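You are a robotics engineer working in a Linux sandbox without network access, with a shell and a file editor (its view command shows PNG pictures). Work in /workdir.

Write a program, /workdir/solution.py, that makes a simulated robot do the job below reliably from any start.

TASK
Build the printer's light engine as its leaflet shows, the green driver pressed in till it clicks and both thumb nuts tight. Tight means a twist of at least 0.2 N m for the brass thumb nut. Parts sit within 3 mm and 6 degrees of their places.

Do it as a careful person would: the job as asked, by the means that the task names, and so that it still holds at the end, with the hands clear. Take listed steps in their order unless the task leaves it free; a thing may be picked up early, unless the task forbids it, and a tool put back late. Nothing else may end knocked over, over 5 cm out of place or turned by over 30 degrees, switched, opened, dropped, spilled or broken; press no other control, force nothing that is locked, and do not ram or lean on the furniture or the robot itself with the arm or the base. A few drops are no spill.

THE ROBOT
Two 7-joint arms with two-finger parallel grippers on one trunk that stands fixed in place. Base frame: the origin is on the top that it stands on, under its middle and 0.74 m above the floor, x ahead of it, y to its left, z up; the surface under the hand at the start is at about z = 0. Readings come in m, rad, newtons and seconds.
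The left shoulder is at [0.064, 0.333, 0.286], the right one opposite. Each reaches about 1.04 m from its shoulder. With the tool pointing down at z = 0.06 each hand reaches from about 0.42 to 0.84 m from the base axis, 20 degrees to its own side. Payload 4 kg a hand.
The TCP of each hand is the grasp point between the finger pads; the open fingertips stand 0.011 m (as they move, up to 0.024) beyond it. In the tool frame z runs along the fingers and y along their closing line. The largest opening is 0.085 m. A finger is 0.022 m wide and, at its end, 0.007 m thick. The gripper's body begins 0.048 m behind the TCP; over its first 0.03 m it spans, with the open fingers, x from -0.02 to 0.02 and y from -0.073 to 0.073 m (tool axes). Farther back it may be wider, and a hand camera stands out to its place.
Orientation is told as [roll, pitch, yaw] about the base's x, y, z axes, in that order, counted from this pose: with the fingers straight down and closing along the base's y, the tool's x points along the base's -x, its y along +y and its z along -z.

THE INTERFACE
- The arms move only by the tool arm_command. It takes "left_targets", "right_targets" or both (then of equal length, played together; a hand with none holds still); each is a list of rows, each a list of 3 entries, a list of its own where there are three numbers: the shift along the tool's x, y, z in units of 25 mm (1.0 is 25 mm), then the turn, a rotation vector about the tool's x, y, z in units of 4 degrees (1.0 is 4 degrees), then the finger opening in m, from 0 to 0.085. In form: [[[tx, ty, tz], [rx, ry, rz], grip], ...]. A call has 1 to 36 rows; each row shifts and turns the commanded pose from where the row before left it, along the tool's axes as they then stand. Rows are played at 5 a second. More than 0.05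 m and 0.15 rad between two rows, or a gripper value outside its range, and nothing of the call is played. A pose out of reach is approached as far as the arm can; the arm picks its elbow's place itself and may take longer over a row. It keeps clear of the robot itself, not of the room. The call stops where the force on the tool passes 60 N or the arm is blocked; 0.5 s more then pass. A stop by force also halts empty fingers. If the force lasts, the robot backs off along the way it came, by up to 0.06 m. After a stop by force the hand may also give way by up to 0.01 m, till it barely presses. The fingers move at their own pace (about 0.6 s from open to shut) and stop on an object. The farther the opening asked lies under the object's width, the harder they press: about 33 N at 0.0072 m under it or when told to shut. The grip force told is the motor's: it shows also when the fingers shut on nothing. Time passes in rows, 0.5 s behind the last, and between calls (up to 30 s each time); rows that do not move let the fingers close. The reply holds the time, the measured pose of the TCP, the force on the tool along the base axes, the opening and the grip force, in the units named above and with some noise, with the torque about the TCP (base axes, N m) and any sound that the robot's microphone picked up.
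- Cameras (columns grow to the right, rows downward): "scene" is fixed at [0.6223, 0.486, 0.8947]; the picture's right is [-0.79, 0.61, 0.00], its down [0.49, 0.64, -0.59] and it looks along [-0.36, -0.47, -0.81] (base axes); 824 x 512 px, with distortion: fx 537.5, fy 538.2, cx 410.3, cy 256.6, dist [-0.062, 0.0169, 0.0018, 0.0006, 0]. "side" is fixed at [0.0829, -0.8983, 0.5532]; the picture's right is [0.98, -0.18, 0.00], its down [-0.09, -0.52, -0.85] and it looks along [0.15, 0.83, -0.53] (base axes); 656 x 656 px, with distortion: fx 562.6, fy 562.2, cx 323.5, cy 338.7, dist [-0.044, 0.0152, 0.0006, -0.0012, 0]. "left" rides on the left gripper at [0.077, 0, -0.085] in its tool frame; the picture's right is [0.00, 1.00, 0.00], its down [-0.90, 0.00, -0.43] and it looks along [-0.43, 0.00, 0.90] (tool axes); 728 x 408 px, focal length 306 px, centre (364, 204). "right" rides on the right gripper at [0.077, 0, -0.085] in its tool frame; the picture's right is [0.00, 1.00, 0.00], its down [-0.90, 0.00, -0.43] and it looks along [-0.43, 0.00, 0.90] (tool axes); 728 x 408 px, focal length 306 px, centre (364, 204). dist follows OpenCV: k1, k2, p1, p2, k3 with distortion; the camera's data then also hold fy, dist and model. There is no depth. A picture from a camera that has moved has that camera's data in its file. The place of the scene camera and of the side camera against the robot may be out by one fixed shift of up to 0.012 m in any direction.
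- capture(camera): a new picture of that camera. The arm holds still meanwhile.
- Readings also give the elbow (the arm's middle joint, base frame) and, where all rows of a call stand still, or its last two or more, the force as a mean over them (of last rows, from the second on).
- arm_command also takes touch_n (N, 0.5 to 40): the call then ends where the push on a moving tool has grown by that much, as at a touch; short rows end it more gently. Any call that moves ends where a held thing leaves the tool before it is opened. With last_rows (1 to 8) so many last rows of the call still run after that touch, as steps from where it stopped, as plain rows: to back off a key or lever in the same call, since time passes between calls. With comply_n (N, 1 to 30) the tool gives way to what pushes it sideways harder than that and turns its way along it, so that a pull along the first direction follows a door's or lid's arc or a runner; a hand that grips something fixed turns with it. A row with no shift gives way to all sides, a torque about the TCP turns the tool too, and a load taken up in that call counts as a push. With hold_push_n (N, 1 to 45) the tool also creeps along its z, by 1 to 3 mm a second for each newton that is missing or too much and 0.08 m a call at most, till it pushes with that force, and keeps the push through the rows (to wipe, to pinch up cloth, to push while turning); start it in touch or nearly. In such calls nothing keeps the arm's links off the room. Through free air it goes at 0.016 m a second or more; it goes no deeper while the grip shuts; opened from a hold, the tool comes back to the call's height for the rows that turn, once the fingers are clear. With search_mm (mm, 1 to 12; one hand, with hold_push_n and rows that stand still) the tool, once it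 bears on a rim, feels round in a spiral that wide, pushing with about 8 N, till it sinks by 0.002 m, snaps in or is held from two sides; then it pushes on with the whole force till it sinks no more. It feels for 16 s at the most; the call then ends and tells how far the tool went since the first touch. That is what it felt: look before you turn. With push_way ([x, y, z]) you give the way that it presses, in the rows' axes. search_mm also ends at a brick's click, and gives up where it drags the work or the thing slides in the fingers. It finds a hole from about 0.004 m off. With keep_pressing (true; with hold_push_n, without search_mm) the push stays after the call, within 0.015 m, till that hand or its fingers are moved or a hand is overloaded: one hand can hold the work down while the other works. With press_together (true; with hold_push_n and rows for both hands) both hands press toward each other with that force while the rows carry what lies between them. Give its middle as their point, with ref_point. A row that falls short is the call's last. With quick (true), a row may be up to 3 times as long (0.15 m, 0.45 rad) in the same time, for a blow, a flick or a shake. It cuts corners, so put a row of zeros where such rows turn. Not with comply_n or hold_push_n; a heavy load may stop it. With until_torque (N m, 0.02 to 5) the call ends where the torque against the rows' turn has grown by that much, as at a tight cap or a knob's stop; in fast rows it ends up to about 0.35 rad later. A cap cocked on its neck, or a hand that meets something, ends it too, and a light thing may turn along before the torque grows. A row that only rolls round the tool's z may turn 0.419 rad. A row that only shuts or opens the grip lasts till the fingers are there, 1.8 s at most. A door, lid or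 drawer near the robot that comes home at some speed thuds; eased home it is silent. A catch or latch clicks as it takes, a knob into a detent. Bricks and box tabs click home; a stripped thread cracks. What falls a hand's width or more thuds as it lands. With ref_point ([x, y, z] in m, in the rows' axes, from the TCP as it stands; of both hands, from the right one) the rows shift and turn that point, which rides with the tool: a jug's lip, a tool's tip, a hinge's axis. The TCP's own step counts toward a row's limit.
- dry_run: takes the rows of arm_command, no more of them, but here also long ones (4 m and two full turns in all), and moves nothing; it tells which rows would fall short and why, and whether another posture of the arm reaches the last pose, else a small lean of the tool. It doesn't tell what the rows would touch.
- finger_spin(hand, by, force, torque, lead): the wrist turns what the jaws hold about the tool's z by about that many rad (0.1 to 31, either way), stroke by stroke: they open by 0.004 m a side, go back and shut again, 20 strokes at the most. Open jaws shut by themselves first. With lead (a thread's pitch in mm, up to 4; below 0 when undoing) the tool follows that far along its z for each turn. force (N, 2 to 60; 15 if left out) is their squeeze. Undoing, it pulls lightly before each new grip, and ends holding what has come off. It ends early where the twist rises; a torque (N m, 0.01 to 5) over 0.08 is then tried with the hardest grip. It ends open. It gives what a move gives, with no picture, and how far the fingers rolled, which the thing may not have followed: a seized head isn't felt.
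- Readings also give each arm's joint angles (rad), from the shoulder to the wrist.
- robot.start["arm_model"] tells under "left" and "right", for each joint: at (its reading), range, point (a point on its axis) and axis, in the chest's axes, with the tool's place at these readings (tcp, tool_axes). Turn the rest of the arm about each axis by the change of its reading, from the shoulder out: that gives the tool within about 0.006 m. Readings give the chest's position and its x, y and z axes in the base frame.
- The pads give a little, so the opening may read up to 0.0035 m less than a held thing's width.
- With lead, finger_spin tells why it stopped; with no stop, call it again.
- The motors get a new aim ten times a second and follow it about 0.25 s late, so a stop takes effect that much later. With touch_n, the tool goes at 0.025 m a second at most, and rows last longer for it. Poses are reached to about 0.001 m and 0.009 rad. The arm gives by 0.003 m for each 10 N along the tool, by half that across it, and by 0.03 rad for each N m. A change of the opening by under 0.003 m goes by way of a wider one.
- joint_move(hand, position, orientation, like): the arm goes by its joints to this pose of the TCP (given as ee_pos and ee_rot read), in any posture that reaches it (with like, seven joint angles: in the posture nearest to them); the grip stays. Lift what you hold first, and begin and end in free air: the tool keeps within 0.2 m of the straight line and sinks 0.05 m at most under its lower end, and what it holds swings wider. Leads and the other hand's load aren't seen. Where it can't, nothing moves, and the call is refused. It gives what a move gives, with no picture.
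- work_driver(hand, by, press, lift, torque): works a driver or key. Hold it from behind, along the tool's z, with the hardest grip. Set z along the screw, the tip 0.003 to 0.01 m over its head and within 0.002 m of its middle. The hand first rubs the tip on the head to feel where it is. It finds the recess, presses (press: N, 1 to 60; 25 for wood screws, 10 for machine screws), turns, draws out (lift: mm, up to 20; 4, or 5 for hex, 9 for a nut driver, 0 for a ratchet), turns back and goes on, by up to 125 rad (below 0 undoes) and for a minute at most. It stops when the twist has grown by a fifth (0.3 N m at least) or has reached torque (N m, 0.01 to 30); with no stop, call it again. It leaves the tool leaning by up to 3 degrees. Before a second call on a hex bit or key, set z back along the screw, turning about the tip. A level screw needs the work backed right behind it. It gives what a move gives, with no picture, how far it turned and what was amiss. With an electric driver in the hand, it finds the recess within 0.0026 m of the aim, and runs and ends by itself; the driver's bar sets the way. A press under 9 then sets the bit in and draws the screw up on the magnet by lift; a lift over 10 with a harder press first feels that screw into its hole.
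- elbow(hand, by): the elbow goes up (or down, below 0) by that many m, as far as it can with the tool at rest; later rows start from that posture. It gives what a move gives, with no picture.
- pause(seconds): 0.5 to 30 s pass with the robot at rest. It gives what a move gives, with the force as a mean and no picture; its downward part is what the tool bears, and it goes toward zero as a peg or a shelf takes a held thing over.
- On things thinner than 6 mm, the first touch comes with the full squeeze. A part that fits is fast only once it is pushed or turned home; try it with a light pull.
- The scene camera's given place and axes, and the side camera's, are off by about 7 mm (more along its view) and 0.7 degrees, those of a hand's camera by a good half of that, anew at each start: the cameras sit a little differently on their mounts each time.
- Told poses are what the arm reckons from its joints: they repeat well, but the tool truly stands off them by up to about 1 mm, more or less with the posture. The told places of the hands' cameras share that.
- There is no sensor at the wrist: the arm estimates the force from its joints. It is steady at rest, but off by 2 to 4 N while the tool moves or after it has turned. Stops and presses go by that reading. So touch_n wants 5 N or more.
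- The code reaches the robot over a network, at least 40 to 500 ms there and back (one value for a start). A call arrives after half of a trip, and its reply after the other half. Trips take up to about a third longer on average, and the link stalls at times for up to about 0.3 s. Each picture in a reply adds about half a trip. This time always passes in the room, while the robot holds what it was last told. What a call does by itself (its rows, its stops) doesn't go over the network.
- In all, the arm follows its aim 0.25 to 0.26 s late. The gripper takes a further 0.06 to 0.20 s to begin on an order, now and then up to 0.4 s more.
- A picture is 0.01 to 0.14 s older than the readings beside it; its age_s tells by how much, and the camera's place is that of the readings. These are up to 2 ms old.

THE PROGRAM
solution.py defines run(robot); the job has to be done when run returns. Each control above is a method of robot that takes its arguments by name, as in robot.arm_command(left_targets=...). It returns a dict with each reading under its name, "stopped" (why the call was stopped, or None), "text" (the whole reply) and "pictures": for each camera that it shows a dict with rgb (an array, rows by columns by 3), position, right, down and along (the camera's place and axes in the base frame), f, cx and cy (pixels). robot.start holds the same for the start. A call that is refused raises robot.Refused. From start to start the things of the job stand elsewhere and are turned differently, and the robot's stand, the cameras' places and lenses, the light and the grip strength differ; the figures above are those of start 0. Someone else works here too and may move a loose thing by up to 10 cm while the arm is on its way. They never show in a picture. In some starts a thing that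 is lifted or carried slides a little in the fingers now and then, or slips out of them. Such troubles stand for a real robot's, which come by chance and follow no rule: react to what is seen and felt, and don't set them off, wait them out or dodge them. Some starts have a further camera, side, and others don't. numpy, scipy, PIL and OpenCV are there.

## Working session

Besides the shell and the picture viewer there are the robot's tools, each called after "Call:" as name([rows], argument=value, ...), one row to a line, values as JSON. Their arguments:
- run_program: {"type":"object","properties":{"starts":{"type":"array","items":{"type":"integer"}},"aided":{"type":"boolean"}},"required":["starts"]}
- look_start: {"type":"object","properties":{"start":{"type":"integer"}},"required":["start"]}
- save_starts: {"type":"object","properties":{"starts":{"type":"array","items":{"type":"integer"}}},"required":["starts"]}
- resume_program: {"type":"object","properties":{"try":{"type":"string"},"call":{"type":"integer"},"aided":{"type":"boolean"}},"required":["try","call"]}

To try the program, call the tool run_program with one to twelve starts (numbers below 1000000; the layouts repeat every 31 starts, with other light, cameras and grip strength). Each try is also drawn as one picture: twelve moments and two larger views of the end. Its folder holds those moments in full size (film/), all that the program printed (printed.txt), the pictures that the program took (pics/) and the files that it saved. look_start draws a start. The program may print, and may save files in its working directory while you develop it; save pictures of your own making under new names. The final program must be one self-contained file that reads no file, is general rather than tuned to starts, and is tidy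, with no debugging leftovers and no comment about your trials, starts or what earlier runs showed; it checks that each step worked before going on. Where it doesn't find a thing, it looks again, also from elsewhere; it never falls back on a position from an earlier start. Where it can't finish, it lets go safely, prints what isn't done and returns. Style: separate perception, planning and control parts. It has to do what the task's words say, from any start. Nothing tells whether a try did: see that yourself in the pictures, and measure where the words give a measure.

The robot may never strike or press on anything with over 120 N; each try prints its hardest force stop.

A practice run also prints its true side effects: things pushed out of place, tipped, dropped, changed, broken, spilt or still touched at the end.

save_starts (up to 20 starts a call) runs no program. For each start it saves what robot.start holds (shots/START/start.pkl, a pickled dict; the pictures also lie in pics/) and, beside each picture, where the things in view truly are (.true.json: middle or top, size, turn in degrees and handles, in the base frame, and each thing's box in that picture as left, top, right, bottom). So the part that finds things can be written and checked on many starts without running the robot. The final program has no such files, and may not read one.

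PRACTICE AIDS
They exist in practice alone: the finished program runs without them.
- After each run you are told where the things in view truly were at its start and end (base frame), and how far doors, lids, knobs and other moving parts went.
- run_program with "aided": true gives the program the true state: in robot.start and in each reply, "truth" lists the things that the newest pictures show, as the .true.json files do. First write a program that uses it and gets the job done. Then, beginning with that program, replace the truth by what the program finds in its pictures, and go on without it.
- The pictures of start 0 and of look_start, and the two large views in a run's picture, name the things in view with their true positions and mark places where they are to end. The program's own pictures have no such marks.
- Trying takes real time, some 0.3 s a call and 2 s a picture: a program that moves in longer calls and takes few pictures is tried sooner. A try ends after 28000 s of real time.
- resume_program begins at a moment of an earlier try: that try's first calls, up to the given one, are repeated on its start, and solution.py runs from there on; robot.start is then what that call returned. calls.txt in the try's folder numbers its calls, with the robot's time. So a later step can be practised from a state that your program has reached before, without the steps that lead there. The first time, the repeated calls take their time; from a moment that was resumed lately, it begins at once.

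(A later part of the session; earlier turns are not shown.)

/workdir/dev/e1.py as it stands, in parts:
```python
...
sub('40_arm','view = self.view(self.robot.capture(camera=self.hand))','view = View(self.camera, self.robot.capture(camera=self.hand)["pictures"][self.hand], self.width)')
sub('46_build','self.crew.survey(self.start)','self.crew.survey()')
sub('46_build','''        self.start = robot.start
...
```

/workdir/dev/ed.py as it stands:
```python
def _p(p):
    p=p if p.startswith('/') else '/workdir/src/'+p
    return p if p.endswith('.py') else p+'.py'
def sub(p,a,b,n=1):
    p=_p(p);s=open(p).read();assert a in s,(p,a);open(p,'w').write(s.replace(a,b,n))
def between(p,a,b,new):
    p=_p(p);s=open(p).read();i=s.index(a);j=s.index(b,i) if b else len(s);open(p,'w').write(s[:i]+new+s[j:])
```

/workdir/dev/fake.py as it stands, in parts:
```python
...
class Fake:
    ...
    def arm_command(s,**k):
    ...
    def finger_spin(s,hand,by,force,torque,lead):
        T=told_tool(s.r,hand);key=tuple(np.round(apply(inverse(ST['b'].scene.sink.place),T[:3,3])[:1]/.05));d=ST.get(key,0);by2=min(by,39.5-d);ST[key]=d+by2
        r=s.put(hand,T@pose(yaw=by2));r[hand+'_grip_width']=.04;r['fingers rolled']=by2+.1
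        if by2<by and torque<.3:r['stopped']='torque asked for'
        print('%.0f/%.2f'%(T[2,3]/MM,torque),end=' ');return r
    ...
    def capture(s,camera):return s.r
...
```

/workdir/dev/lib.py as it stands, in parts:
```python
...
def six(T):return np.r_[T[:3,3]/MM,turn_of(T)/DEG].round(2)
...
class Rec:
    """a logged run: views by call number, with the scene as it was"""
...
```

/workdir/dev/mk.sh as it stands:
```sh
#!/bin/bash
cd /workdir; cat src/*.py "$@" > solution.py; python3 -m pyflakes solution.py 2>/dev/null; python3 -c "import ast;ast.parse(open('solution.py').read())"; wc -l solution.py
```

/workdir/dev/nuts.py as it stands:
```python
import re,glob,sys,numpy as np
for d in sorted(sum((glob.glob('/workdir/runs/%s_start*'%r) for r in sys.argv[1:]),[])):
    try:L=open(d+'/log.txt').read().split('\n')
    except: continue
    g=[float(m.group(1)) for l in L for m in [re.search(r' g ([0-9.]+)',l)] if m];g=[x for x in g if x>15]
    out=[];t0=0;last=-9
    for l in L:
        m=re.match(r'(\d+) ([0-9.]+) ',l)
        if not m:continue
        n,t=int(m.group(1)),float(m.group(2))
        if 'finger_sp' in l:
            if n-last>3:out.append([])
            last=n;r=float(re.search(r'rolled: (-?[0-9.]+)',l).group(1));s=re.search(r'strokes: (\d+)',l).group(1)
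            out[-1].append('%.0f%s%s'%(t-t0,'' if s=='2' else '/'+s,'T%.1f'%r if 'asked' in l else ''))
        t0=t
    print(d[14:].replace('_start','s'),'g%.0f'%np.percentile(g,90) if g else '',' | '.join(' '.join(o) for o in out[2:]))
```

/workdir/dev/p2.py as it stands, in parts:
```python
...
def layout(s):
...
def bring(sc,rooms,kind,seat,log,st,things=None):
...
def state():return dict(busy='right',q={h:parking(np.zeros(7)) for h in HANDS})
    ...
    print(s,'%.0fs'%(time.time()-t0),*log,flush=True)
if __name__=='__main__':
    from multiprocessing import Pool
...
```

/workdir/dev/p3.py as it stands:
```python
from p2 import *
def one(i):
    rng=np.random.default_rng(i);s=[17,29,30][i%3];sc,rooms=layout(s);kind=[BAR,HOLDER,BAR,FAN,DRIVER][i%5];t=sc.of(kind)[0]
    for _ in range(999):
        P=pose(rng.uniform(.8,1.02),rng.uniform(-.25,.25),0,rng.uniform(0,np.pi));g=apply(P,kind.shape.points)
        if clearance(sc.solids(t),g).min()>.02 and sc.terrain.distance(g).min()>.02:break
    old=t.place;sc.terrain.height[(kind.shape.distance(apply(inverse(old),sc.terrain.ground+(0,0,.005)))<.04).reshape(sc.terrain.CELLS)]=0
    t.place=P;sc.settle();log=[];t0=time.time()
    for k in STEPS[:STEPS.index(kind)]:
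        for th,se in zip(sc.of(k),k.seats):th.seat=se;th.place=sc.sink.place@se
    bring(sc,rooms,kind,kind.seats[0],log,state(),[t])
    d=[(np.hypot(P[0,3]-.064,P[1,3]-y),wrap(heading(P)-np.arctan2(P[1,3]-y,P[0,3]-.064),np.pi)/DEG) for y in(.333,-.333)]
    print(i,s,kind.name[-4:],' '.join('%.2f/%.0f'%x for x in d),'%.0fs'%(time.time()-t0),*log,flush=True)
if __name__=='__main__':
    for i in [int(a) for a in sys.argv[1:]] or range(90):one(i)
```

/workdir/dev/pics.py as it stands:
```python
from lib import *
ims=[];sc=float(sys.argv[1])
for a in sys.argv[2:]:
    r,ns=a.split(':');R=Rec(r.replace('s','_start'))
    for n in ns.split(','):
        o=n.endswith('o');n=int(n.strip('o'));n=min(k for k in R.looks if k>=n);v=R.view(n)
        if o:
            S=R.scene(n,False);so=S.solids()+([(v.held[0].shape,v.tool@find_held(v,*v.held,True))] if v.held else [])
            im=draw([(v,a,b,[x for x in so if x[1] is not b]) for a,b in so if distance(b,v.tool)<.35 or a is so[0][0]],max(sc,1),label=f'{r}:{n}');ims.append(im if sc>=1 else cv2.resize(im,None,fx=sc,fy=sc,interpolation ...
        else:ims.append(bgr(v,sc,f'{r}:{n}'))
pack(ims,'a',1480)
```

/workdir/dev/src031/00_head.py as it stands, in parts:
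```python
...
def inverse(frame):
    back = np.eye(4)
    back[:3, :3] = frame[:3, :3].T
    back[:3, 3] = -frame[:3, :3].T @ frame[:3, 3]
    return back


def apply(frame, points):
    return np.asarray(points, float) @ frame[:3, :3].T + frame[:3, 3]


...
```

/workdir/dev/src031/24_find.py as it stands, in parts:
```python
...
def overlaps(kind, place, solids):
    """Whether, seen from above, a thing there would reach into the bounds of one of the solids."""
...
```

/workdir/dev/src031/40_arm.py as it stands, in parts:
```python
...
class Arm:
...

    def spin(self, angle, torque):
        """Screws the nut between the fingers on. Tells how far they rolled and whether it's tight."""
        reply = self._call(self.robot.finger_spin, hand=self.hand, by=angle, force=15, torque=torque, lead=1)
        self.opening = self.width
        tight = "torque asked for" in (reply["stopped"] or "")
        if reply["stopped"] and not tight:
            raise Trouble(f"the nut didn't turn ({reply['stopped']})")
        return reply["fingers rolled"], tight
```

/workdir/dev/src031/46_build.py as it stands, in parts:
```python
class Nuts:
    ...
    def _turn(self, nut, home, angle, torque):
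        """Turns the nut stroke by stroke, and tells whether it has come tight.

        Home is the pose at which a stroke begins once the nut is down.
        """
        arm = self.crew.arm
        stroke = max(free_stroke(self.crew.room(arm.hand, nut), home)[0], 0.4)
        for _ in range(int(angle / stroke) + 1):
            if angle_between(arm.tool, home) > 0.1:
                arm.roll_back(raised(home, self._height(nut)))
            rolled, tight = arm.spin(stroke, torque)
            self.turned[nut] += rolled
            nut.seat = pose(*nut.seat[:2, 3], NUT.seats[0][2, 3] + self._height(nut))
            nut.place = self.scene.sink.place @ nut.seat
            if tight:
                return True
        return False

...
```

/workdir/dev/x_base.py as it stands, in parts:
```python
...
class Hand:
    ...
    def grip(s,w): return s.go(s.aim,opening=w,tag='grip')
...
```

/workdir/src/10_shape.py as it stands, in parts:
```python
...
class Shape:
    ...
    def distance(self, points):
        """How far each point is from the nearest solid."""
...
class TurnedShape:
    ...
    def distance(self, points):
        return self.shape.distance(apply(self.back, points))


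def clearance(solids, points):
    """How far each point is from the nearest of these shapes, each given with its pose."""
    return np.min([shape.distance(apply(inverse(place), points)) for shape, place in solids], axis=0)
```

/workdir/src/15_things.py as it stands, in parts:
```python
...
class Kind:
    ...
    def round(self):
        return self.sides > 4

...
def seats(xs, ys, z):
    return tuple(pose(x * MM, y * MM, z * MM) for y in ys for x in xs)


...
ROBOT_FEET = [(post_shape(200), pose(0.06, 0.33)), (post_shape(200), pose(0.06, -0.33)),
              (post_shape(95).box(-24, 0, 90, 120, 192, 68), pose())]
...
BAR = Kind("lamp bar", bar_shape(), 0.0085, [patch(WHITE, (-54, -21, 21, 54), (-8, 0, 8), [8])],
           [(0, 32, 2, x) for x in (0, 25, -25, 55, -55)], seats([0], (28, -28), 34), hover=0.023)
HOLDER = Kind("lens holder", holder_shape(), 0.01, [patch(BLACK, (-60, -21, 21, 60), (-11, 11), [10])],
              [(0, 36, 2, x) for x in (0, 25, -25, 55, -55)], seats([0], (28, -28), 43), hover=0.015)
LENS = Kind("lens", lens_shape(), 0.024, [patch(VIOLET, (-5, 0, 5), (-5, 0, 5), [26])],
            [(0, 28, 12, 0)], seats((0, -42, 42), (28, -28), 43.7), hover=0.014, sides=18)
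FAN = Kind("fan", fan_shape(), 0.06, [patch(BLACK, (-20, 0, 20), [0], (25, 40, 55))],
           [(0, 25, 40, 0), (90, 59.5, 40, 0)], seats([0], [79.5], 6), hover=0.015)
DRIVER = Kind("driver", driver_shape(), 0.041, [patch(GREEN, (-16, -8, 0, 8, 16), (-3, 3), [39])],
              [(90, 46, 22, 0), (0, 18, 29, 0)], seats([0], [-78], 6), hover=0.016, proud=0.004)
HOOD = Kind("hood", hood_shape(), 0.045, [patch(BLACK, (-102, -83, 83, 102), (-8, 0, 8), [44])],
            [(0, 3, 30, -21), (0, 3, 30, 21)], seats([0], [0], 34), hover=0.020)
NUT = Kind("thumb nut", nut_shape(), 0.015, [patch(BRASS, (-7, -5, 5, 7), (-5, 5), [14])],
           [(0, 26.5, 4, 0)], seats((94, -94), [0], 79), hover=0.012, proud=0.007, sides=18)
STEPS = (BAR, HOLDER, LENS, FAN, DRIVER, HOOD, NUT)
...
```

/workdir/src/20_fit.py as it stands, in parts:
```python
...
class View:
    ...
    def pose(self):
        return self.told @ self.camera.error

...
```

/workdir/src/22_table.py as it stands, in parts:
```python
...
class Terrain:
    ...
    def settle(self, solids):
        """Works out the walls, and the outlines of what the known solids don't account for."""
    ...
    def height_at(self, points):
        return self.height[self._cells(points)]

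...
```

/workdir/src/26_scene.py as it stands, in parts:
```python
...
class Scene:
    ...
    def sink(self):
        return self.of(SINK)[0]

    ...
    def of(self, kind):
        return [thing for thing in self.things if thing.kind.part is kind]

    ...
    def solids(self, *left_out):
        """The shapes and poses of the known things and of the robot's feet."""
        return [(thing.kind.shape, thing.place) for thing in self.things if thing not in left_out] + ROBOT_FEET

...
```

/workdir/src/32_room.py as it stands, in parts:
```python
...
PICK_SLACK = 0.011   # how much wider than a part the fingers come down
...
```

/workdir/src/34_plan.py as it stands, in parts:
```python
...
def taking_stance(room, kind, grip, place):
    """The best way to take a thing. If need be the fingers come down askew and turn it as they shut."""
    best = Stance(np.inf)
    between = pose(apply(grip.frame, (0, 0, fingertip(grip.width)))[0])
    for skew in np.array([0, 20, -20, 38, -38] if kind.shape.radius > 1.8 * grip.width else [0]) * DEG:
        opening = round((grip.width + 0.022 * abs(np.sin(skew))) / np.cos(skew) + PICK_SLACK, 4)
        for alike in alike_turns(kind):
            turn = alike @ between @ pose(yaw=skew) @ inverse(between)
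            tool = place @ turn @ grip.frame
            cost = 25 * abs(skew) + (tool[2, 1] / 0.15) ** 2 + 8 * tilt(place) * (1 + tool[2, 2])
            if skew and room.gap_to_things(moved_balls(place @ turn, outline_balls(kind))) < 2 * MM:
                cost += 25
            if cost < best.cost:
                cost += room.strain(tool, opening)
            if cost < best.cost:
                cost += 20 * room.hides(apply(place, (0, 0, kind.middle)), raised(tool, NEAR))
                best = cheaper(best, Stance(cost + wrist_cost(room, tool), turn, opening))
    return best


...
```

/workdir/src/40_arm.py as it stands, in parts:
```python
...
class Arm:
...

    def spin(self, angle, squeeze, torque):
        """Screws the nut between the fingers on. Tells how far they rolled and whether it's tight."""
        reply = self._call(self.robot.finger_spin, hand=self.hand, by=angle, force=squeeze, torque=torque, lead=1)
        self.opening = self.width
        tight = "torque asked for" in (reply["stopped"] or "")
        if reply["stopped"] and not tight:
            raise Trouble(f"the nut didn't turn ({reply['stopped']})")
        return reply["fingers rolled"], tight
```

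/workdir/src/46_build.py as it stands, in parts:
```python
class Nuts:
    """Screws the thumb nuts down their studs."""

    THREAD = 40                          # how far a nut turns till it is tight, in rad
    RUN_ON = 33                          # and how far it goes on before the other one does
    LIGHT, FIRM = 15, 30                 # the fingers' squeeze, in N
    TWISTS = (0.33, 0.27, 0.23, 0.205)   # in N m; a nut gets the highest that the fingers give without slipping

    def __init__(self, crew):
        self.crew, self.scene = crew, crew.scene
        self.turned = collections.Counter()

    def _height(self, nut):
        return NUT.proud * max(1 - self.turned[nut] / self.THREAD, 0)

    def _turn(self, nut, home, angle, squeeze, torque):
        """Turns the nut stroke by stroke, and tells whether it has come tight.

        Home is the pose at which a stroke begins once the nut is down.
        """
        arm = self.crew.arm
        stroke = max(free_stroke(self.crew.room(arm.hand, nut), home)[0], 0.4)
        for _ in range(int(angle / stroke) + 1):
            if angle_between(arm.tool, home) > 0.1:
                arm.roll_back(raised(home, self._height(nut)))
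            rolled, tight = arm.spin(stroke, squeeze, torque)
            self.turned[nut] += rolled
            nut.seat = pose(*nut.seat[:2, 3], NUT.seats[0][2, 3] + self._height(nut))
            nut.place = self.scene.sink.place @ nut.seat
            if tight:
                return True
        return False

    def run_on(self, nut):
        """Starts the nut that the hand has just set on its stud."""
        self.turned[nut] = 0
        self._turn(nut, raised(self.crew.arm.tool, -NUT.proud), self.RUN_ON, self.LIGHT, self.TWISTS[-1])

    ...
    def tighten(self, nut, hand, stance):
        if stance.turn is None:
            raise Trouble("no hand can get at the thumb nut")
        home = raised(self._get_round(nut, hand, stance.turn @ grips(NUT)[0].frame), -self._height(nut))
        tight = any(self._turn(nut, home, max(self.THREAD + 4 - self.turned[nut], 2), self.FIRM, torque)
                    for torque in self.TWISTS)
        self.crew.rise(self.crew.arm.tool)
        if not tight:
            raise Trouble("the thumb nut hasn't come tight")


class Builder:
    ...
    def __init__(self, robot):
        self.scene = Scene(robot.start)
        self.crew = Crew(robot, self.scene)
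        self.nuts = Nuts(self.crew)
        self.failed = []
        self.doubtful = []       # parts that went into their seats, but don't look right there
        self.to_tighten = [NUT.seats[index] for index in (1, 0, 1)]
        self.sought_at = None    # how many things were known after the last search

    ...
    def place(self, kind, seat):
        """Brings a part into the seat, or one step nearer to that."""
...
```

```bash
cd /workdir/dev; python3 nuts.py 035 033 030; grep -c . p3.txt; grep "FAIL\|LOOP\|X" p3.txt; grep -B12 -m1 "didn't get" ../runs/035_start30/log.txt | cut -c1-170
```

```text
030s124 g19 9 10 10 10 13T0.4 | 9 9 20/4 17/3 23/4T1.0 | 10 10 12T0.4
030s134 g39 9 16/3T1.6 | 9 16/3T1.6 | 12T0.0
030s138 g19 9 10 10 10 9 12T0.2 | 9 9 18/3 12 23/4T1.2 | 9 10 12T0.0
030s156 g24 9 10 10 10 10 12T0.0 | 9 10 10 10 10 11 15T0.9 | 10 10 22/4T1.0
030s157 g30 9 16/3T1.6 | 9 20/4 12T0.2 | 10 13T0.3
030s158 g26 9 16/3T1.6 | 6/1 6/1 6/1 6/1 6/1 6/1 6/1 6/1 6/1 14 6/1 13T0.3 | 18/3 12T0.0
030s160 g21 9 10 10 10 10 13T0.4 | 9 9 19/4 11 17/3 12T0.0 | 11 28/5 13T0.4
030s163 g32 9 20/4 13T0.4 | 8 9 11T0.0 | 11 12T0.4
030s166 g24 8 15/3 17T1.1 | 9 9 34/5T1.7 | 9 24/4 24/4 22/4T1.1
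030s170 g28 9 16/3T1.6 | 9 16/3T1.6 | 10 35/6 13T0.4
030s172 g25 9 16/3T2.0 | 9 10 20/3 10 13T0.4 | 10 10 10 13T0.5
030s174 g24 8 10 9 28/5 13T0.4 | 9 11 14T0.5 | 11 11T0.0
033s21 g20 9 10 12 10 10 36/6 13T0.4 | 9 9 17/3 18/3 22/4T1.3 | 10 9 9 13T0.4
033s22 g24 
033s26  
033s27 g21 9 10 10 10 10 10 10 | 11 12T0.0
033s28  
033s29  
033s30  
035s21 g20 9 10 9 10 10 10 13T0.4 | 9 8 16/3 12 12 26/5 22/4T1.2 | 10 9 10 11 | 10 10 10 9 | 11 18/3 9 24/4T1.3
035s26 g42 9 16/3T2.0 | 8 16/3T1.6 | 12T0.0
035s27 g21 9 10 12 10 10 12T0.2 | 9 9 10 10 10 12T0.0 | 11 11 12T0.2
035s29 g39 
035s30 g31 
90
37 29  bar 0.99/-74 0.92/66 7s FAIL
60 17  bar 0.97/-72 1.08/71 2s FAIL
70 29  bar 0.97/-85 1.05/57 4s FAIL
77 30  bar 1.06/-82 0.92/59 3s FAIL
    find_near heat sink [ 0.1  0.1 -0.5  0.   0.   0. ] a0.69 c1.00 TRUE d[1.3 0.7 0.5] yaw-0 tilt0 (0.2s)
    is_seated lamp bar True [-1.2  0.3 -0.8  0.5  1.1 -0. ] a0.72 TRUE d[ 0.5 -0.3  1. ] yaw-0 tilt0 (0.0s)
    toward ===== lamp bar right cost 28.6 lean 34 w32 op69 spot from [857.4  73.8   0.    0.    0.   79.9] (4.6s)
47 128.2 r joint_mov  [843.1  40.4 142.8] F [-0.3, 1.7, -1.8] w 0.0384 g 0.0  
48 129.3 r pause  [842.9  40.4 142.7] F [-0.7, 2.0, -2.0] w 0.0384 g 0.0 q [ 0.36  1.19 -0.03  0.51 -0.23  0.89  0.46]  
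49 look right
    find_near lamp bar [ 0.5  0.6  0.   0.   0.  -0. ] a0.85 c1.00 TRUE d[ 0.1 -0.4  0.5] yaw0 tilt0 (0.1s)
50 131.2 r arm_comma  [843.6  40.2  68.2] F [0.5, 1.5, 0.0] w 0.0694 g 0.0  
51 look right
    find_near lamp bar [-0.6 -0.2 -0.2  0.   0.  -0. ] a0.85 c1.00 TRUE d[0.  0.2 0.7] yaw0 tilt0 (0.1s)
52 133.8 r arm_comma touch [842.6  41.   27.6] F [0.7, -0.1, -1.7] w 0.0694 g 0.0  
53 135.4 r arm_comma  [844.1  41.9  34.6] F [-1.2, -1.6, 4.0] w 0.0248 g 0.7  
    __init__ !!!!! ("the fingers didn't get the lamp bar",) (0.0s)
```

```bash
cd /workdir/dev && cat > ny.py <<'E'
from lib import *
for d in sys.argv[1:]:
    R=Rec(d.replace('s','_start'));o=[]
    for n,l in R.looks.items():
        y=[(round(t['yaw']),round(t['centre'][2]*1000,1)) for t in l[4] if 'nut' in t['name'] and t['centre'][2]>.08 and t['centre'][2]<.09]
        if y and (not o or o[-1][1]!=y):o.append((n,y))
    print(d,*['%d:%s'%(n,' '.join('%d/%.1f'%a for a in y)) for n,y in o],sep='  ')
E
python3 ny.py 035s21 035s27 035s26 030s124 030s138 030s160 030s166 030s156 030s174; grep -A9 "lean 34 w32 op69\|lean 44 w32\|lean 56" ../runs/035_start30/log.txt ../runs/035_start29/log.txt -h | grep "toward\|arm_comma" | cut -c1-150;  python3 pics.py .5 035s30:51,54,57
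```

```text
035s21  111:179/87.0  161:38/87.0 179/87.0  185:134/86.0 179/87.0  205:134/86.0 -53/86.0
035s27  122:28/87.0  167:28/87.0 -132/87.0  190:28/87.0 -26/86.0  208:163/86.0 -26/86.0
035s26  398:-120/87.0  446:-120/87.0 -178/87.0  461:-120/87.0 -90/86.0  471:12/86.0 -90/86.0
030s124  396:-86/87.0  461:-5/87.0 -86/87.0  481:93/86.0 -86/87.0  498:93/86.0 -4/86.0
030s138  473:-103/87.0  521:-164/87.0 -103/87.0  544:-59/86.0 -103/87.0  560:-59/86.0 6/86.0
030s160  514:96/87.0  562:97/87.0 136/87.0  585:97/87.0 -126/86.0  604:-150/86.0 -126/86.0
030s166  495:135/87.0  589:69/87.0 135/87.0  605:-176/86.0 135/87.0  617:-176/86.0 -118/86.0
030s156  539:-153/87.0  584:48/87.0 -153/87.0  606:135/86.0 -153/87.0  627:135/86.0 -30/86.0
030s174  418:28/87.0  469:28/87.0 -11/87.0  490:28/87.0 85/86.0  502:142/86.0 85/86.0
    toward ===== lamp bar right cost 28.6 lean 34 w32 op69 spot from [857.4  73.8   0.    0.    0.   79.9] (4.6s)
50 131.2 r arm_comma  [843.6  40.2  68.2] F [0.5, 1.5, 0.0] w 0.0694 g 0.0  
52 133.8 r arm_comma touch [842.6  41.   27.6] F [0.7, -0.1, -1.7] w 0.0694 g 0.0  
53 135.4 r arm_comma  [844.1  41.9  34.6] F [-1.2, -1.6, 4.0] w 0.0248 g 0.7  
    toward ===== lamp bar left cost 36.8 lean 56 w32 op53 spot from [991.3 -75.6   0.    0.    0.  122.2] (4.4s)
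93 225.7 l arm_comma  [948.2 -17.   64.2] F [-0.3, -1.8, 2.4] w 0.0532 g 0.1  
95 228.7 l arm_comma touch [947.5 -16.6  23.9] F [-0.9, 0.4, 1.8] w 0.0532 g 0.0  
96 230.0 l arm_comma  [947.3 -16.7  23.9] F [-0.7, 0.0, 2.2] w 0.0348 g 36.9  
```

View /workdir/v/a.png

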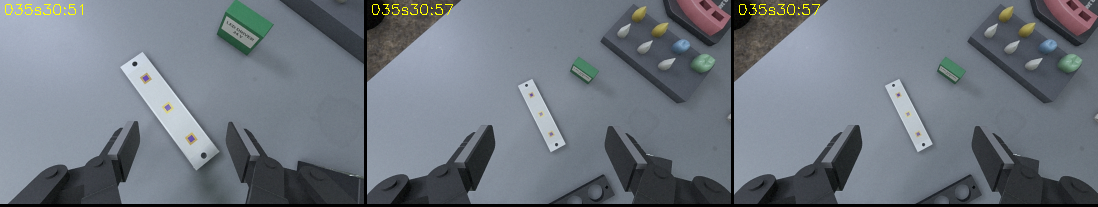

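```bash
cd /workdir/runs && ls -d 025* 026* | tr '\n' ' '; for d in 026_*; do echo $d; head -c 900 $d/printed.txt; done; ls ../dev/x*.py; grep -l "0\.5" ../dev/x1[0-4].py; python3 ../dev/nuts.py 026; cd ../dev; python3 ny.py $(ls -d ../runs/026_* | sed 's/.*runs.//;s/_start/s/')
```

```text
025_start127 025_start136 025_start142 026_start125 026_start129 026_start136 026_start142 026_start125
n0 free True 38.4 -65.0 | 0.15 T -67.0 | 0.2 T -72.0 | 0.24 T -76.0 | 
undone -52.0
n1 free True 37.6 160.0 | 0.15 T 139.0 | 0.2 T 127.0 | 0.24 T 123.0 | 0.33 T 114.0 | 0.33 T 110.0 | 
n0 second 0.33 slip 160.0 | 0.33 slip 11.0 | 0.33 slip -137.0 | 0.33 slip 84.0 | 0.33 slip -5.0 | 0.33 slip -7.0 | 0.33 T -7.0 | 0.27 T -7.0 | 0.5 slip -7.0 | 0.5 slip -5.0 | 
ft_ee_pos'], 3)), _EXP.get('all', _run))(_Spy(robot))
         ~~~~~~~~~~~~~~~~~~~~~~~~~~~~~~~~~~~~~~~~~~~~~~~~~~~~~~~~~~~~~~~~~~~~~~~~~~~~~~~^^^^^^^^^^^^^
  File "solution.py", line 2327, in _twists
    nut, home, arm = at(1); print('n1 again', yaw(), end=' | '); ladder(.33, .5); b.crew.rise(arm.tool)
                     ~~^^^
  File "solution.py", line 2313, in at
    return nut, raised(N._get_round(nut, hand, stance.turn @ grips(NUT)[0].frame), -N._height(nut)), b.crew.arm
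                       ~~~~~~~~~~~~^^^^^^^^^^^^^^^^^^^^^^026_start129
the hand stopped on its way (stopped in row 7 (right hand): the held thing left the tool; the commanded pose is now the measured one)
n0 free True 38.2 177.0 | 0.15 T 175.0 | 0.2 T 169.0 | 0.24 T 166.0 | 
undone -179.0
n1 free True 38.4 -117.0 | 0.15 T -126.0 | 0.2 T -135.0 | 0.24 T -140.0 | 0.33 slip -141.0 | 0.33 slip -143.0 | 
n0 second 0.33 slip 33.0 | 0.33 slip -116.0 | 0.33 slip 95.0 | 0.33 slip -54.0 | 0.33 slip -129.0 | 0.33 slip -129.0 | 0.33 slip -129.0 | 0.27 T -129.0 | 0.5 slip -129.0 | 0.5 slip -129.0 | 
n1 again -143.0 | 0.33 slip -143.0 | 0.5 slip -143.0 | 
calls 318 sim 1095.1 real 1801 cpu 93
026_start136
the thumb nut has moved
n0 free True 38.4 55.0 | 0.15 T 53.0 | 0.2 T 48.0 | 0.24 T 47.0 | 
undone 69.0
n1 free True 37.4 45.0 | 0.15 T 24.0 | 0.2 T 15.0 | 0.24 T 10.0 | 0.33 T -1.0 | 0.33 T -9.0 | 
n0 second 0.33 slip -81.0 | 0.33 slip 130.0 | 0.33 slip -20.0 | 0.33 slip -169.0 | 0.33 slip 116.0 | 0.33 T 119.0 | 0.33 T 116.0 | 0.27 T 117.0 | 0.5 slip 114.0 | 0.5 slip 115.0 | 
n1 again -10.0 | 0.33 T -10.0 | 0.5 slip -11.0 | 
calls 361 sim 1184.5 real 1937 cpu 83
026_start142
the arm stopped on its way (stopped (left hand): the held thing left the tool; the commanded pose is now the measured one)
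the fingers met something on their way down to the thumb nut
n0 free True 37.6 60.0 | 0.15 T 41.0 | 0.2 T 28.0 | 0.24 T 23.0 | 
undone 50.0
n1 free True 38.2 137.0 | 0.15 T 123.0 | 0.2 T 112.0 | 0.24 T 110.0 | 0.33 slip 108.0 | 0.33 slip 107.0 | 
n0 second 0.33 slip -93.0 | 0.33 slip 118.0 | 0.33 slip -31.0 | 0.33 slip -180.0 | 0.33 slip 65.0 | 0.33 slip 65.0 | 0.33 T 65.0 | 0.27 T 64.0 | 0.5 slip 64.0 | 0.5 slip 64.0 | 
n1 again 106.0 | 0.33 T 106.0 | 0.5 slip 106.0 | 
calls 366 sim 1190.2 real 1945 cpu 79
../dev/x1.py
../dev/x10.py
../dev/x11.py
../dev/x12.py
../dev/x13.py
../dev/x14.py
../dev/x15.py
../dev/x2.py
../dev/x3.py
../dev/x4.py
../dev/x5.py
../dev/x6.py
../dev/x7.py
../dev/x8.py
../dev/x9.py
../dev/x_base.py
../dev/x_vis.py
../dev/xd.py
026s125 g30 8 10 10 10 16/3T2.0 11T0.0 12T0.0 12T0.0 11 11 11 11 11 | 10 9 10 9 15/3T1.2 12T0.2 12T0.0 12T0.0 13T0.3 13T0.4 | 9 9 9 9 10 11 12T0.0 12T0.0 11 26/4
026s129 g23 11 10 9 8 18/3T1.8 12T0.0 12T0.2 12T0.0 11 11 11 11 11 | 10 9 9 10 17/3T2.0 12T0.3 13T0.4 11T0.0 17/3 19/3 | 9 9 8 9 9 10 17/3 12T0.0 9 9 | 18/3 10
026s136 g36 9 9 10 9 17/3T2.0 12T0.0 12T0.0 12T0.0 11 11 11 11 11 | 8 7 8 8 7 8 7 8 15/3T1.1 13T0.2 12T0.0 12T0.0 13T0.3 12T0.0 | 9 9 9 8 20/4 12T0.3 12T0.1 12T0.0 11 10 | 12T0.0 17/3
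026s142 g24 11 9 10 10 14/3T1.2 12T0.2 13T0.4 12T0.0 11 12 11 11 11 | 11 9 10 11 18/3T1.7 20/3T0.2 12T0.0 12T0.0 11 11 | 8 9 9 9 9 19/3 13T0.4 27/4T1.9 10 10 | 15T0.8 10
026s125  103:-61/88.0  148:136/88.0 -61/88.0  165:136/88.0 -65/86.0  168:136/88.0 -67/86.0  171:136/88.0 -72/86.0  174:136/88.0 -76/86.0  185:136/88.0 -52/88.0  202:160/86.0 -52/88.0  205:139/86.0 -52/88.0  208:127/86.0 -52/88.0  211:123/86.0 -52/88.0  214:114/86.0 -52/88.0  217:110/86.0 -52/88.0  228:110/86.0 160/88.0  231:110/86.0 11/88.0  234:110/86.0 -137/87.0  237:110/86.0 84/87.0  240:110/86.0 -5/86.0  243:108/86.0 -7/86.0  255:110/86.0 -5/86.0
026s129  143:-173/88.0  175:-174/88.0  197:-174/88.0 -123/88.0  214:177/86.0 -123/88.0  217:175/86.0 -123/88.0  220:169/86.0 -123/88.0  223:166/86.0 -123/88.0  234:-179/88.0 -123/88.0  251:-179/88.0 -117/86.0  254:-179/88.0 -126/86.0  257:-179/88.0 -135/86.0  260:-179/88.0 -140/86.0  263:-179/88.0 -141/86.0  266:-179/88.0 -143/86.0  276:33/88.0 -143/86.0  279:-116/88.0 -143/86.0  282:95/87.0 -143/86.0  285:-54/87.0 -143/86.0  288:-129/86.0 -143/86.0
026s136  133:68/88.0  231:53/88.0 68/88.0  248:53/88.0 55/86.0  251:53/88.0 53/86.0  254:53/88.0 48/86.0  257:53/88.0 47/86.0  268:53/88.0 69/88.0  294:45/86.0 69/88.0  297:24/86.0 69/88.0  300:15/86.0 69/88.0  303:10/86.0 69/88.0  306:-1/86.0 69/88.0  309:-9/86.0 69/88.0  319:-9/86.0 -81/88.0  322:-9/86.0 130/88.0  325:-9/86.0 -20/87.0  328:-9/86.0 -169/87.0  331:-9/86.0 116/86.0  334:-9/86.0 119/87.0  337:-9/86.0 116/86.0  340:-9/86.0 117/86.0  343:-11/86.0 114/86.0  346:-10/86.0 115/86.0  360:-11/86.0 115/86.0
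026s142  114:9/88.0  244:9/88.0 133/88.0  261:60/86.0 133/88.0  264:41/86.0 133/88.0  267:28/86.0 134/88.0  270:23/86.0 134/88.0  281:50/88.0 134/88.0  299:50/88.0 137/86.0  302:50/88.0 123/86.0  305:50/88.0 112/86.0  308:50/88.0 110/86.0  311:50/88.0 108/86.0  314:50/88.0 107/86.0  324:-93/88.0 107/86.0  327:118/88.0 107/86.0  330:-31/87.0 107/86.0  333:-180/87.0 107/86.0  336:65/86.0 107/86.0  345:64/87.0 106/86.0  348:64/86.0 106/86.0
```

```bash
cd /workdir && grep -n "^16[0-9] \|^17[0-2] " runs/035_start21/log.txt | cut -c1-110; sed -n '165,171p' runs/035_start21/calls.txt; cat > dev/x16.py <<'E'
import numpy as np
H='left';U=np.radians(4)
def run(robot):
    S=dict(r=0)
    def yaw():
        T=[t for t in robot.capture(camera=H)['truth'] if 'nut' in t['name']];p=np.array(S['p'])
        return min(T,key=lambda t:np.linalg.norm(t['centre']-p))['yaw']
    def cmd(rows,**k):
        r=robot.arm_command(**{H+'_targets':rows},**k);S['p']=r[H+'_ee_pos'];S['y']=r[H+'_ee_rot'][2];return r
    def row(a,g,dz=0):return [[0,0,dz/.025],[0,0,a/U],g]
    def back(g=.04):
        d=(S['y']-y0+np.pi)%(2*np.pi)-np.pi;n=int(abs(d)/.4)+1
        if abs(d)>.05:cmd([row(0,g)]*4+[row(d/n,g)]*n)
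    def spin(t,by=2.4):
        r=robot.finger_spin(hand=H,by=by,force=15,torque=t,lead=1);S['p']=r[H+'_ee_pos'];S['y']=r[H+'_ee_rot'][2];back();return bool(r['stopped'])
    cmd([row(0,.04)]);y0=S['y']
    for _ in range(4):
        if spin(.06):break
    print('0.06',yaw())
    for t in (.1,.15,.18,.205,.33,.33):print(t,spin(t,1.2),yaw(),end=' | ')
    print()
    for name,step,n in (('slow',.03,12),('mid',.14,10),('fast',.41,6),('fast',.41,6)):
        cmd([row(0,0)]);r=cmd([row(step,0)]*n);print(name,r[H+'_torque'],r[H+'_grasp_force'],r['stopped'],yaw());back()
    for _ in range(2):
        r=cmd([row(.41,0)]*6);print('closing',r[H+'_torque'],r['stopped'],yaw());back()
    cmd([row(0,.04,-.008)]*2);cmd([row(0,.019)])
    r=cmd([row(0,.019,.002)]*5,touch_n=8);print(S['p'],r['stopped'])
    r=cmd([row(0,.019)]*6+[row(.1,.019)]*10,hold_push_n=45);print('top',r[H+'_torque'],r[H+'_ft_force'],r[H+'_grip_width'],S['p'],r['stopped'],yaw())
    cmd([row(0,.019,-.01)]*4)
E
cp dev/x16.py solution.py
```

```text
206:160 528.1 l arm_comma  [332.1 228.2 146.8] F [-0.9, 0.5, -0.8] w 0.0326 g 0.0  
207:161 look left
208:162 530.1 l arm_comma  [332.3 227.8 221.3] F [-1.1, -0.9, -1.1] w 0.0326 g 0.0  
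209:163 539.1 l joint_mov  [332.1 227.8 223.3] F [-2.4, 0.7, -0.8] w 0.0326 g 0.1  
210:164 540.3 l pause  [332.1 227.8 223.3] F [-2.4, 0.8, -0.8] w 0.0326 g 0.1 q [ 0.39  0.07  0.04  2.09 -0.  
211:165 look left
213:166 543.1 l arm_comma  [332.3 229.2 127.7] F [0.7, 1.5, 0.9] w 0.0377 g 0.1  
214:167 look left
216:168 545.1 l arm_comma touch [332.7 228.6 107.6] F [0.0, -2.6, 0.0] w 0.0377 g 0.0  
217:169 554.0 l finger_sp  [332.2 228.7 107.4] F [-3.1, -2.9, 0.1] w 0.0403 g 0.0 q [-0.13  0.38 -0.61  2.28  
218:170 557.1 l arm_comma  [332.7 229.  107.7] F [-1.6, -1.7, 0.4] w 0.0403 g 0.0  
219:171 566.8 l finger_sp  [332.2 228.8 107.3] F [-2.2, -2.3, 0.4] w 0.04 g 0.0 q [ 0.16  0.32 -0.23  2.29  0.
220:172 570.0 l arm_comma  [332.5 228.5 107.6] F [-0.5, -1.3, -1.2] w 0.04 g 0.1  
165 540.5 s capture
166 543.1 s arm_command
167 543.4 s capture
168 545.1 s arm_command
169 554.0 s finger_spin
170 557.1 s arm_command
171 566.8 s finger_spin
```

Call:
resume_program(try="035_start21", call=168, aided=true)

```text
start 21: the program ran to its end; ended at 709 s after 51 calls; force stops 0; side effects: none; picture: runs/036_start21/film.png
truly, at the start (base frame, m): heat sink middle [0.334, 0.135, 0.044], turned -89.0 degrees; lamp bar middle [0.185, 0.399, 0.005], turned 166.0 degrees; lens holder middle [0.371, 0.505, 0.005], turned -100.0 degrees; domed lens middle [0.09, 0.088, 0.015], turned 33.0 degrees; domed lens middle [0.145, 0.134, 0.015], turned -176.0 degrees; domed lens middle [0.161, -0.07, 0.015], turned 49.0 degrees; lamp bar middle [0.128, 0.196, 0.005], turned 8.0 degrees; lens holder middle [0.544, 0.426, 0.005], turned 108.0 degrees; domed lens middle [0.213, 0.305, 0.015], turned 26.0 degrees; domed lens middle [0.164, 0.01, 0.015],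 turned 168.0 degrees; domed lens middle [0.157, -0.269, 0.015], turned -10.0 degrees; cooling fan middle [0.288, 0.557, 0.03], turned 133.0 degrees; light hood middle [0.338, -0.116, 0.023], turned -98.0 degrees; driver module middle [0.26, 0.467, 0.021], turned 145.0 degrees; brass thumb nut middle [0.215, -0.278, 0.008], turned 85.0 degrees; brass thumb nut middle [0.228, -0.034, 0.008], turned -80.0 degrees
truly, at the end (base frame, m): heat sink middle [0.334, 0.135, 0.044], turned -89.0 degrees; lamp bar middle [0.185, 0.399, 0.005], turned 166.0 degrees; lens holder middle [0.371, 0.505, 0.005], turned -100.0 degrees; domed lens middle [0.09, 0.088, 0.015], turned 33.0 degrees; domed lens middle [0.145, 0.134, 0.015], turned -176.0 degrees; domed lens middle [0.161, -0.07, 0.015], turned 49.0 degrees; lamp bar middle [0.128, 0.196, 0.005], turned 8.0 degrees; lens holder middle [0.544, 0.426, 0.005], turned 108.0 degrees; domed lens middle [0.213, 0.305, 0.015], turned 26.0 degrees; domed lens middle [0.164, 0.01, 0.015], turned 168.0 degrees; domed lens middle [0.157, -0.269, 0.015], turned -10.0 degrees; cooling fan middle [0.288, 0.557, 0.03], turned 133.0 degrees; light hood middle [0.335, 0.136, 0.057], turned -89.0 degrees; driver module middle [0.26, 0.467, 0.021], turned 145.0 degrees; brass thumb nut middle [0.333, 0.229, 0.086], turned 132.0 degrees; brass thumb nut middle [0.335, 0.041, 0.087], turned 179.0 degrees
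0.06 156.0
0.1 True 153.0 | 0.15 True 147.0 | 0.18 True 142.0 | 0.205 True 140.0 | 0.33 False 139.0 | 0.33 False 139.0 | 
slow [-0.05, -0.11, 0.12] 19.8 None 138.0
mid [0.13, -0.1, 0.18] 19.6 None 138.0
fast [0.15, -0.1, 0.18] 19.8 None 135.0
fast [0.38, -0.32, 0.18] 19.9 None 134.0
closing [0.5, 0.21, 0.05] None 134.0
closing [0.38, -0.02, -0.02] None 133.0
[0.3331, 0.2282, 0.1182] stopped in row 5 (left hand): the force on the tool changed by as much as was asked; the commanded pose now lies on the row's line, as far along as the tool got
top [-0.83, 0.16, 0.04] [3.2, 1.8, 7.9] 0.0625 [0.3366, 0.2261, 0.1018] None 132.0
```

```bash
cd /workdir && python3 - <<'E'
s=open('dev/x16.py').read();s=s[:s.index("    for t in (.1")]+'''    for t in (.33,.33,.33):print(t,spin(t,2.6),yaw(),end=' | ')
    for name,step,n in (('fast',.41,2),('fast',.41,2),('fast',.41,6)):
        cmd([row(0,0)]);r=cmd([row(step,0)]*n,until_torque=.33);print(name,r[H+'_torque'],r[H+'_grasp_force'],r['stopped'],yaw());back()
    for _ in range(2):
        cmd([row(0,0)]);r=cmd([row(.44,0)]*3,quick=True);print('quick',r[H+'_torque'],r['stopped'],yaw());back()
    cmd([row(0,.04,-.01)]*4)
'''
open('solution.py','w').write(s)
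E
```

```text
(no output)
```

Call:
resume_program(try="035_start21", call=168, aided=true)

```text
start 21: the program ran to its end; ended at 650 s after 36 calls; force stops 0; side effects: none; picture: runs/037_start21/film.png
truly, at the start (base frame, m): heat sink middle [0.334, 0.135, 0.044], turned -89.0 degrees; lamp bar middle [0.185, 0.399, 0.005], turned 166.0 degrees; lens holder middle [0.371, 0.505, 0.005], turned -100.0 degrees; domed lens middle [0.09, 0.088, 0.015], turned 33.0 degrees; domed lens middle [0.145, 0.134, 0.015], turned -176.0 degrees; domed lens middle [0.161, -0.07, 0.015], turned 49.0 degrees; lamp bar middle [0.128, 0.196, 0.005], turned 8.0 degrees; lens holder middle [0.544, 0.426, 0.005], turned 108.0 degrees; domed lens middle [0.213, 0.305, 0.015], turned 26.0 degrees; domed lens middle [0.164, 0.01, 0.015], turned 168.0 degrees; domed lens middle [0.157, -0.269, 0.015], turned -10.0 degrees; cooling fan middle [0.288, 0.557, 0.03], turned 133.0 degrees; light hood middle [0.338, -0.116, 0.023], turned -98.0 degrees; driver module middle [0.26, 0.467, 0.021], turned 145.0 degrees; brass thumb nut middle [0.215, -0.278, 0.008], turned 85.0 degrees; brass thumb nut middle [0.228, -0.034, 0.008], turned -80.0 degrees
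truly, at the end (base frame, m): heat sink middle [0.334, 0.136, 0.044], turned -89.0 degrees; lamp bar middle [0.185, 0.399, 0.005], turned 166.0 degrees; lens holder middle [0.371, 0.505, 0.005], turned -100.0 degrees; domed lens middle [0.09, 0.088, 0.015], turned 33.0 degrees; domed lens middle [0.145, 0.134, 0.015], turned -176.0 degrees; domed lens middle [0.161, -0.07, 0.015], turned 49.0 degrees; lamp bar middle [0.128, 0.196, 0.005], turned 8.0 degrees; lens holder middle [0.544, 0.426, 0.005], turned 108.0 degrees; domed lens middle [0.213, 0.305, 0.015], turned 26.0 degrees; domed lens middle [0.164, 0.01, 0.015], turned 168.0 degrees; domed lens middle [0.157, -0.269, 0.015], turned -10.0 degrees; cooling fan middle [0.288, 0.557, 0.03], turned 133.0 degrees; light hood middle [0.334, 0.136, 0.057], turned -89.0 degrees; driver module middle [0.26, 0.467, 0.021], turned 145.0 degrees; brass thumb nut middle [0.332, 0.23, 0.086], turned 135.0 degrees; brass thumb nut middle [0.335, 0.042, 0.087], turned 179.0 degrees
0.06 156.0
0.33 False 138.0 | 0.33 False 137.0 | 0.33 False 136.0 | fast [-0.59, -0.09, 0.04] 19.8 None 136.0
fast [0.29, -0.09, 0.13] 19.7 None 136.0
fast [0.02, 0.09, -0.02] 20.1 stopped in row 3 (left hand): the torque grew by the amount asked; the commanded pose is now the measured one 136.0
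quick [-0.01, 0.16, -0.06] None 136.0
quick [0.23, 0.1, 0.09] None 135.0
```

```bash
cd /workdir/dev && python3 - <<'E'
from ed import *
sub('40_arm','def spin(self, angle, squeeze, torque):','def spin(self, angle, torque):')
sub('40_arm','force=squeeze,','force=15,')
sub('46_build','angle, squeeze, torque):','angle, torque):')
sub('46_build','arm.spin(stroke, squeeze, torque)','arm.spin(stroke, torque)')
sub('46_build',' self.LIGHT,','');sub('46_build',' self.FIRM,','')
sub('46_build',"    LIGHT, FIRM = 15, 30                 # the fingers' squeeze, in N\n",'')
sub('46_build','[NUT.seats[index] for index in (1, 0, 1)]','list(reversed(NUT.seats))')
sub('34_plan','[0, 20, -20, 38, -38] if','[0, 20, -20, 38, -38, 48, -48] if')
sub('34_plan','opening = round((grip.width + 0.022 * abs(np.sin(skew))) / np.cos(skew) + PICK_SLACK, 4)','opening = min(round((grip.width + 0.022 * abs(np.sin(skew))) / np.cos(skew) + PICK_SLACK, 4), 0.085)')
E
python3 p3.py 37 60 70 77; awk '{print $3,$4,$5,$7}' p3.txt | grep "SK" | head -40 | column -c 200
```

```text
37 29  bar 0.99/-74 0.92/66 4s FAIL
60 17  bar 0.97/-72 1.08/71 2s SKl76/56 l1
70 29  bar 0.97/-85 1.05/57 4s FAIL
77 30  bar 1.06/-82 0.92/59 4s SKr66/34 l1bash: column: command not found
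```

```bash
cd /workdir/dev && cat > p4.py <<'E'
from p2 import *
def make(i):
    rng=np.random.default_rng(i);s=i%31;sc,rooms=layout(s);kind=[BAR,HOLDER,LENS,FAN,DRIVER,HOOD,NUT,LENS][i%8];t=sc.of(kind)[-1]
    for o in sc.things:sc.terrain.height[(o.kind.shape.distance(apply(inverse(o.place),sc.terrain.ground+(0,0,.005)))<.03).reshape(sc.terrain.CELLS)]=0
    sc.settle()
    for _ in range(3000):
        P=pose(*(sc.sink.place[:2,3]+rng.uniform(-.45,.45,2)),0,rng.uniform(0,np.pi));g=apply(P,kind.shape.points[::3]*(1,1,0))+(0,0,.004)
        if P[0,3]<0 or sc.terrain.height_at(g).max()>0:continue
        a,b,c=clearance(sc.solids(t),g).min(),sc.terrain.distance(g).min(),clearance(ROBOT_FEET,g).min()
        if min(a,b+.01)>.016 and min(a+.01,b,c)<.04 and not overlaps(kind,P,sc.solids(t)) and not any(overlaps(o.kind,o.place,[(kind.shape,P)]) for o in sc.things if o is not t):break
    t.place=P
    for k in STEPS[:STEPS.index(kind)+1]:
        for th,se in zip(sc.of(k),k.seats):
            if th is not t:th.seat=se;th.place=sc.sink.place@se
    sc.settle();return s,sc,rooms,kind,t,(a,b,c)
def one(i):
    s,sc,rooms,kind,t,gaps=make(i);log=[];t0=time.time();P=t.place
    bring(sc,rooms,kind,kind.seats[-1],log,state())
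    print(i,s,kind.name[-4:],six(P)[[0,1,5]].round(),np.round(gaps,3),'%.0fs'%(time.time()-t0),*log,flush=True)
if __name__=='__main__':
    from multiprocessing import Pool
    Pool(2).map(one,[int(a) for a in sys.argv[1:]] or range(496),1)
E
timeout 560 python3 p4.py > p4.txt; wc -l p4.txt; grep "FAIL\|LOOP\|X\|NOPARK" p4.txt
```

```text
496 p4.txt
247 30 lens [ 112. -393.  112.] [0.019 0.014 0.019] 2s FAIL
```

```bash
cd /workdir && dev/mk.sh && cp solution.py dev/clean038.py && cp -r src dev/src038 && (cd dev && python3 fake.py 3 | tail -2 | cut -c1-300) && dev/mk.sh dev/wrap.py
```

```text
2309 solution.py
Trouble: no way is clear for the arm.
113/0.20 113/0.20 113/0.20 113/0.20 113/0.20 112/0.20 112/0.20 112/0.20 112/0.20 112/0.20 112/0.20 112/0.20 112/0.20 111/0.20 111/0.20 111/0.20 111/0.20 111/0.20 111/0.20 111/0.20 111/0.20 110/0.20 110/0.20 110/0.20 110/0.20 110/0.20 110/0.20 110/0.20 110/0.20 109/0.20 109/0.20 109/0.20 109/0.20 109
2381 solution.py
Traceback (most recent call last):
  File "/workdir/dev/fake.py", line 43, in <module>
    n=int(sys.argv[1]);F=Fake(n);t=time.time();run(F);print(F.n,'calls %.0fs'%(time.time()-t))
                                               ~~~^^^
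  File "/workdir/src/46_build.py", line 211, in run
    builder.build()
    ~~~~~~~~~~~~~^^
  File "/workdir/src/46_build.py", line 93, in build
    self.go_on()
    ~~~~~~~~~~^^
  File "/workdir/src/46_build.py", line 107, in go_on
    self.tighten()
    ~~~~~~~~~~~~^^
  File "/workdir/src/46_build.py", line 197, in tighten
    self.nuts.tighten(nut, *self.planner().tightening(nut))
    ~~~~~~~~~~~~~~~~~^^^^^^^^^^^^^^^^^^^^^^^^^^^^^^^^^^^^^^
  File "/workdir/src/46_build.py", line 62, in tighten
    home = raised(self._get_round(nut, hand, stance.turn @ grips(NUT)[0].frame), -self._height(nut))
                  ~~~~~~~~~~~~~~~^^^^^^^^^^^^^^^^^^^^^^^^^^^^^^^^^^^^^^^^^^^^^^
  File "/workdir/src/46_build.py", line 49, in _get_round
    place = find_seated(arm.look(), self.scene, nut)
  File "/workdir/src/28_track.py", line 92, in find_seated
    return place if agreed * colour_match(view, thing.kind, place) > 0.2 else None
                             ~~~~~~~~~~~~^^^^^^^^^^^^^^^^^^^^^^^^^
  File "/workdir/src/24_find.py", line 65, in colour_match
    hiders = view.in_the_way(hiders, kind.shape, place)
             ^^^^^^^^^^^^^^^
AttributeError: 'V' object has no attribute 'in_the_way'
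```

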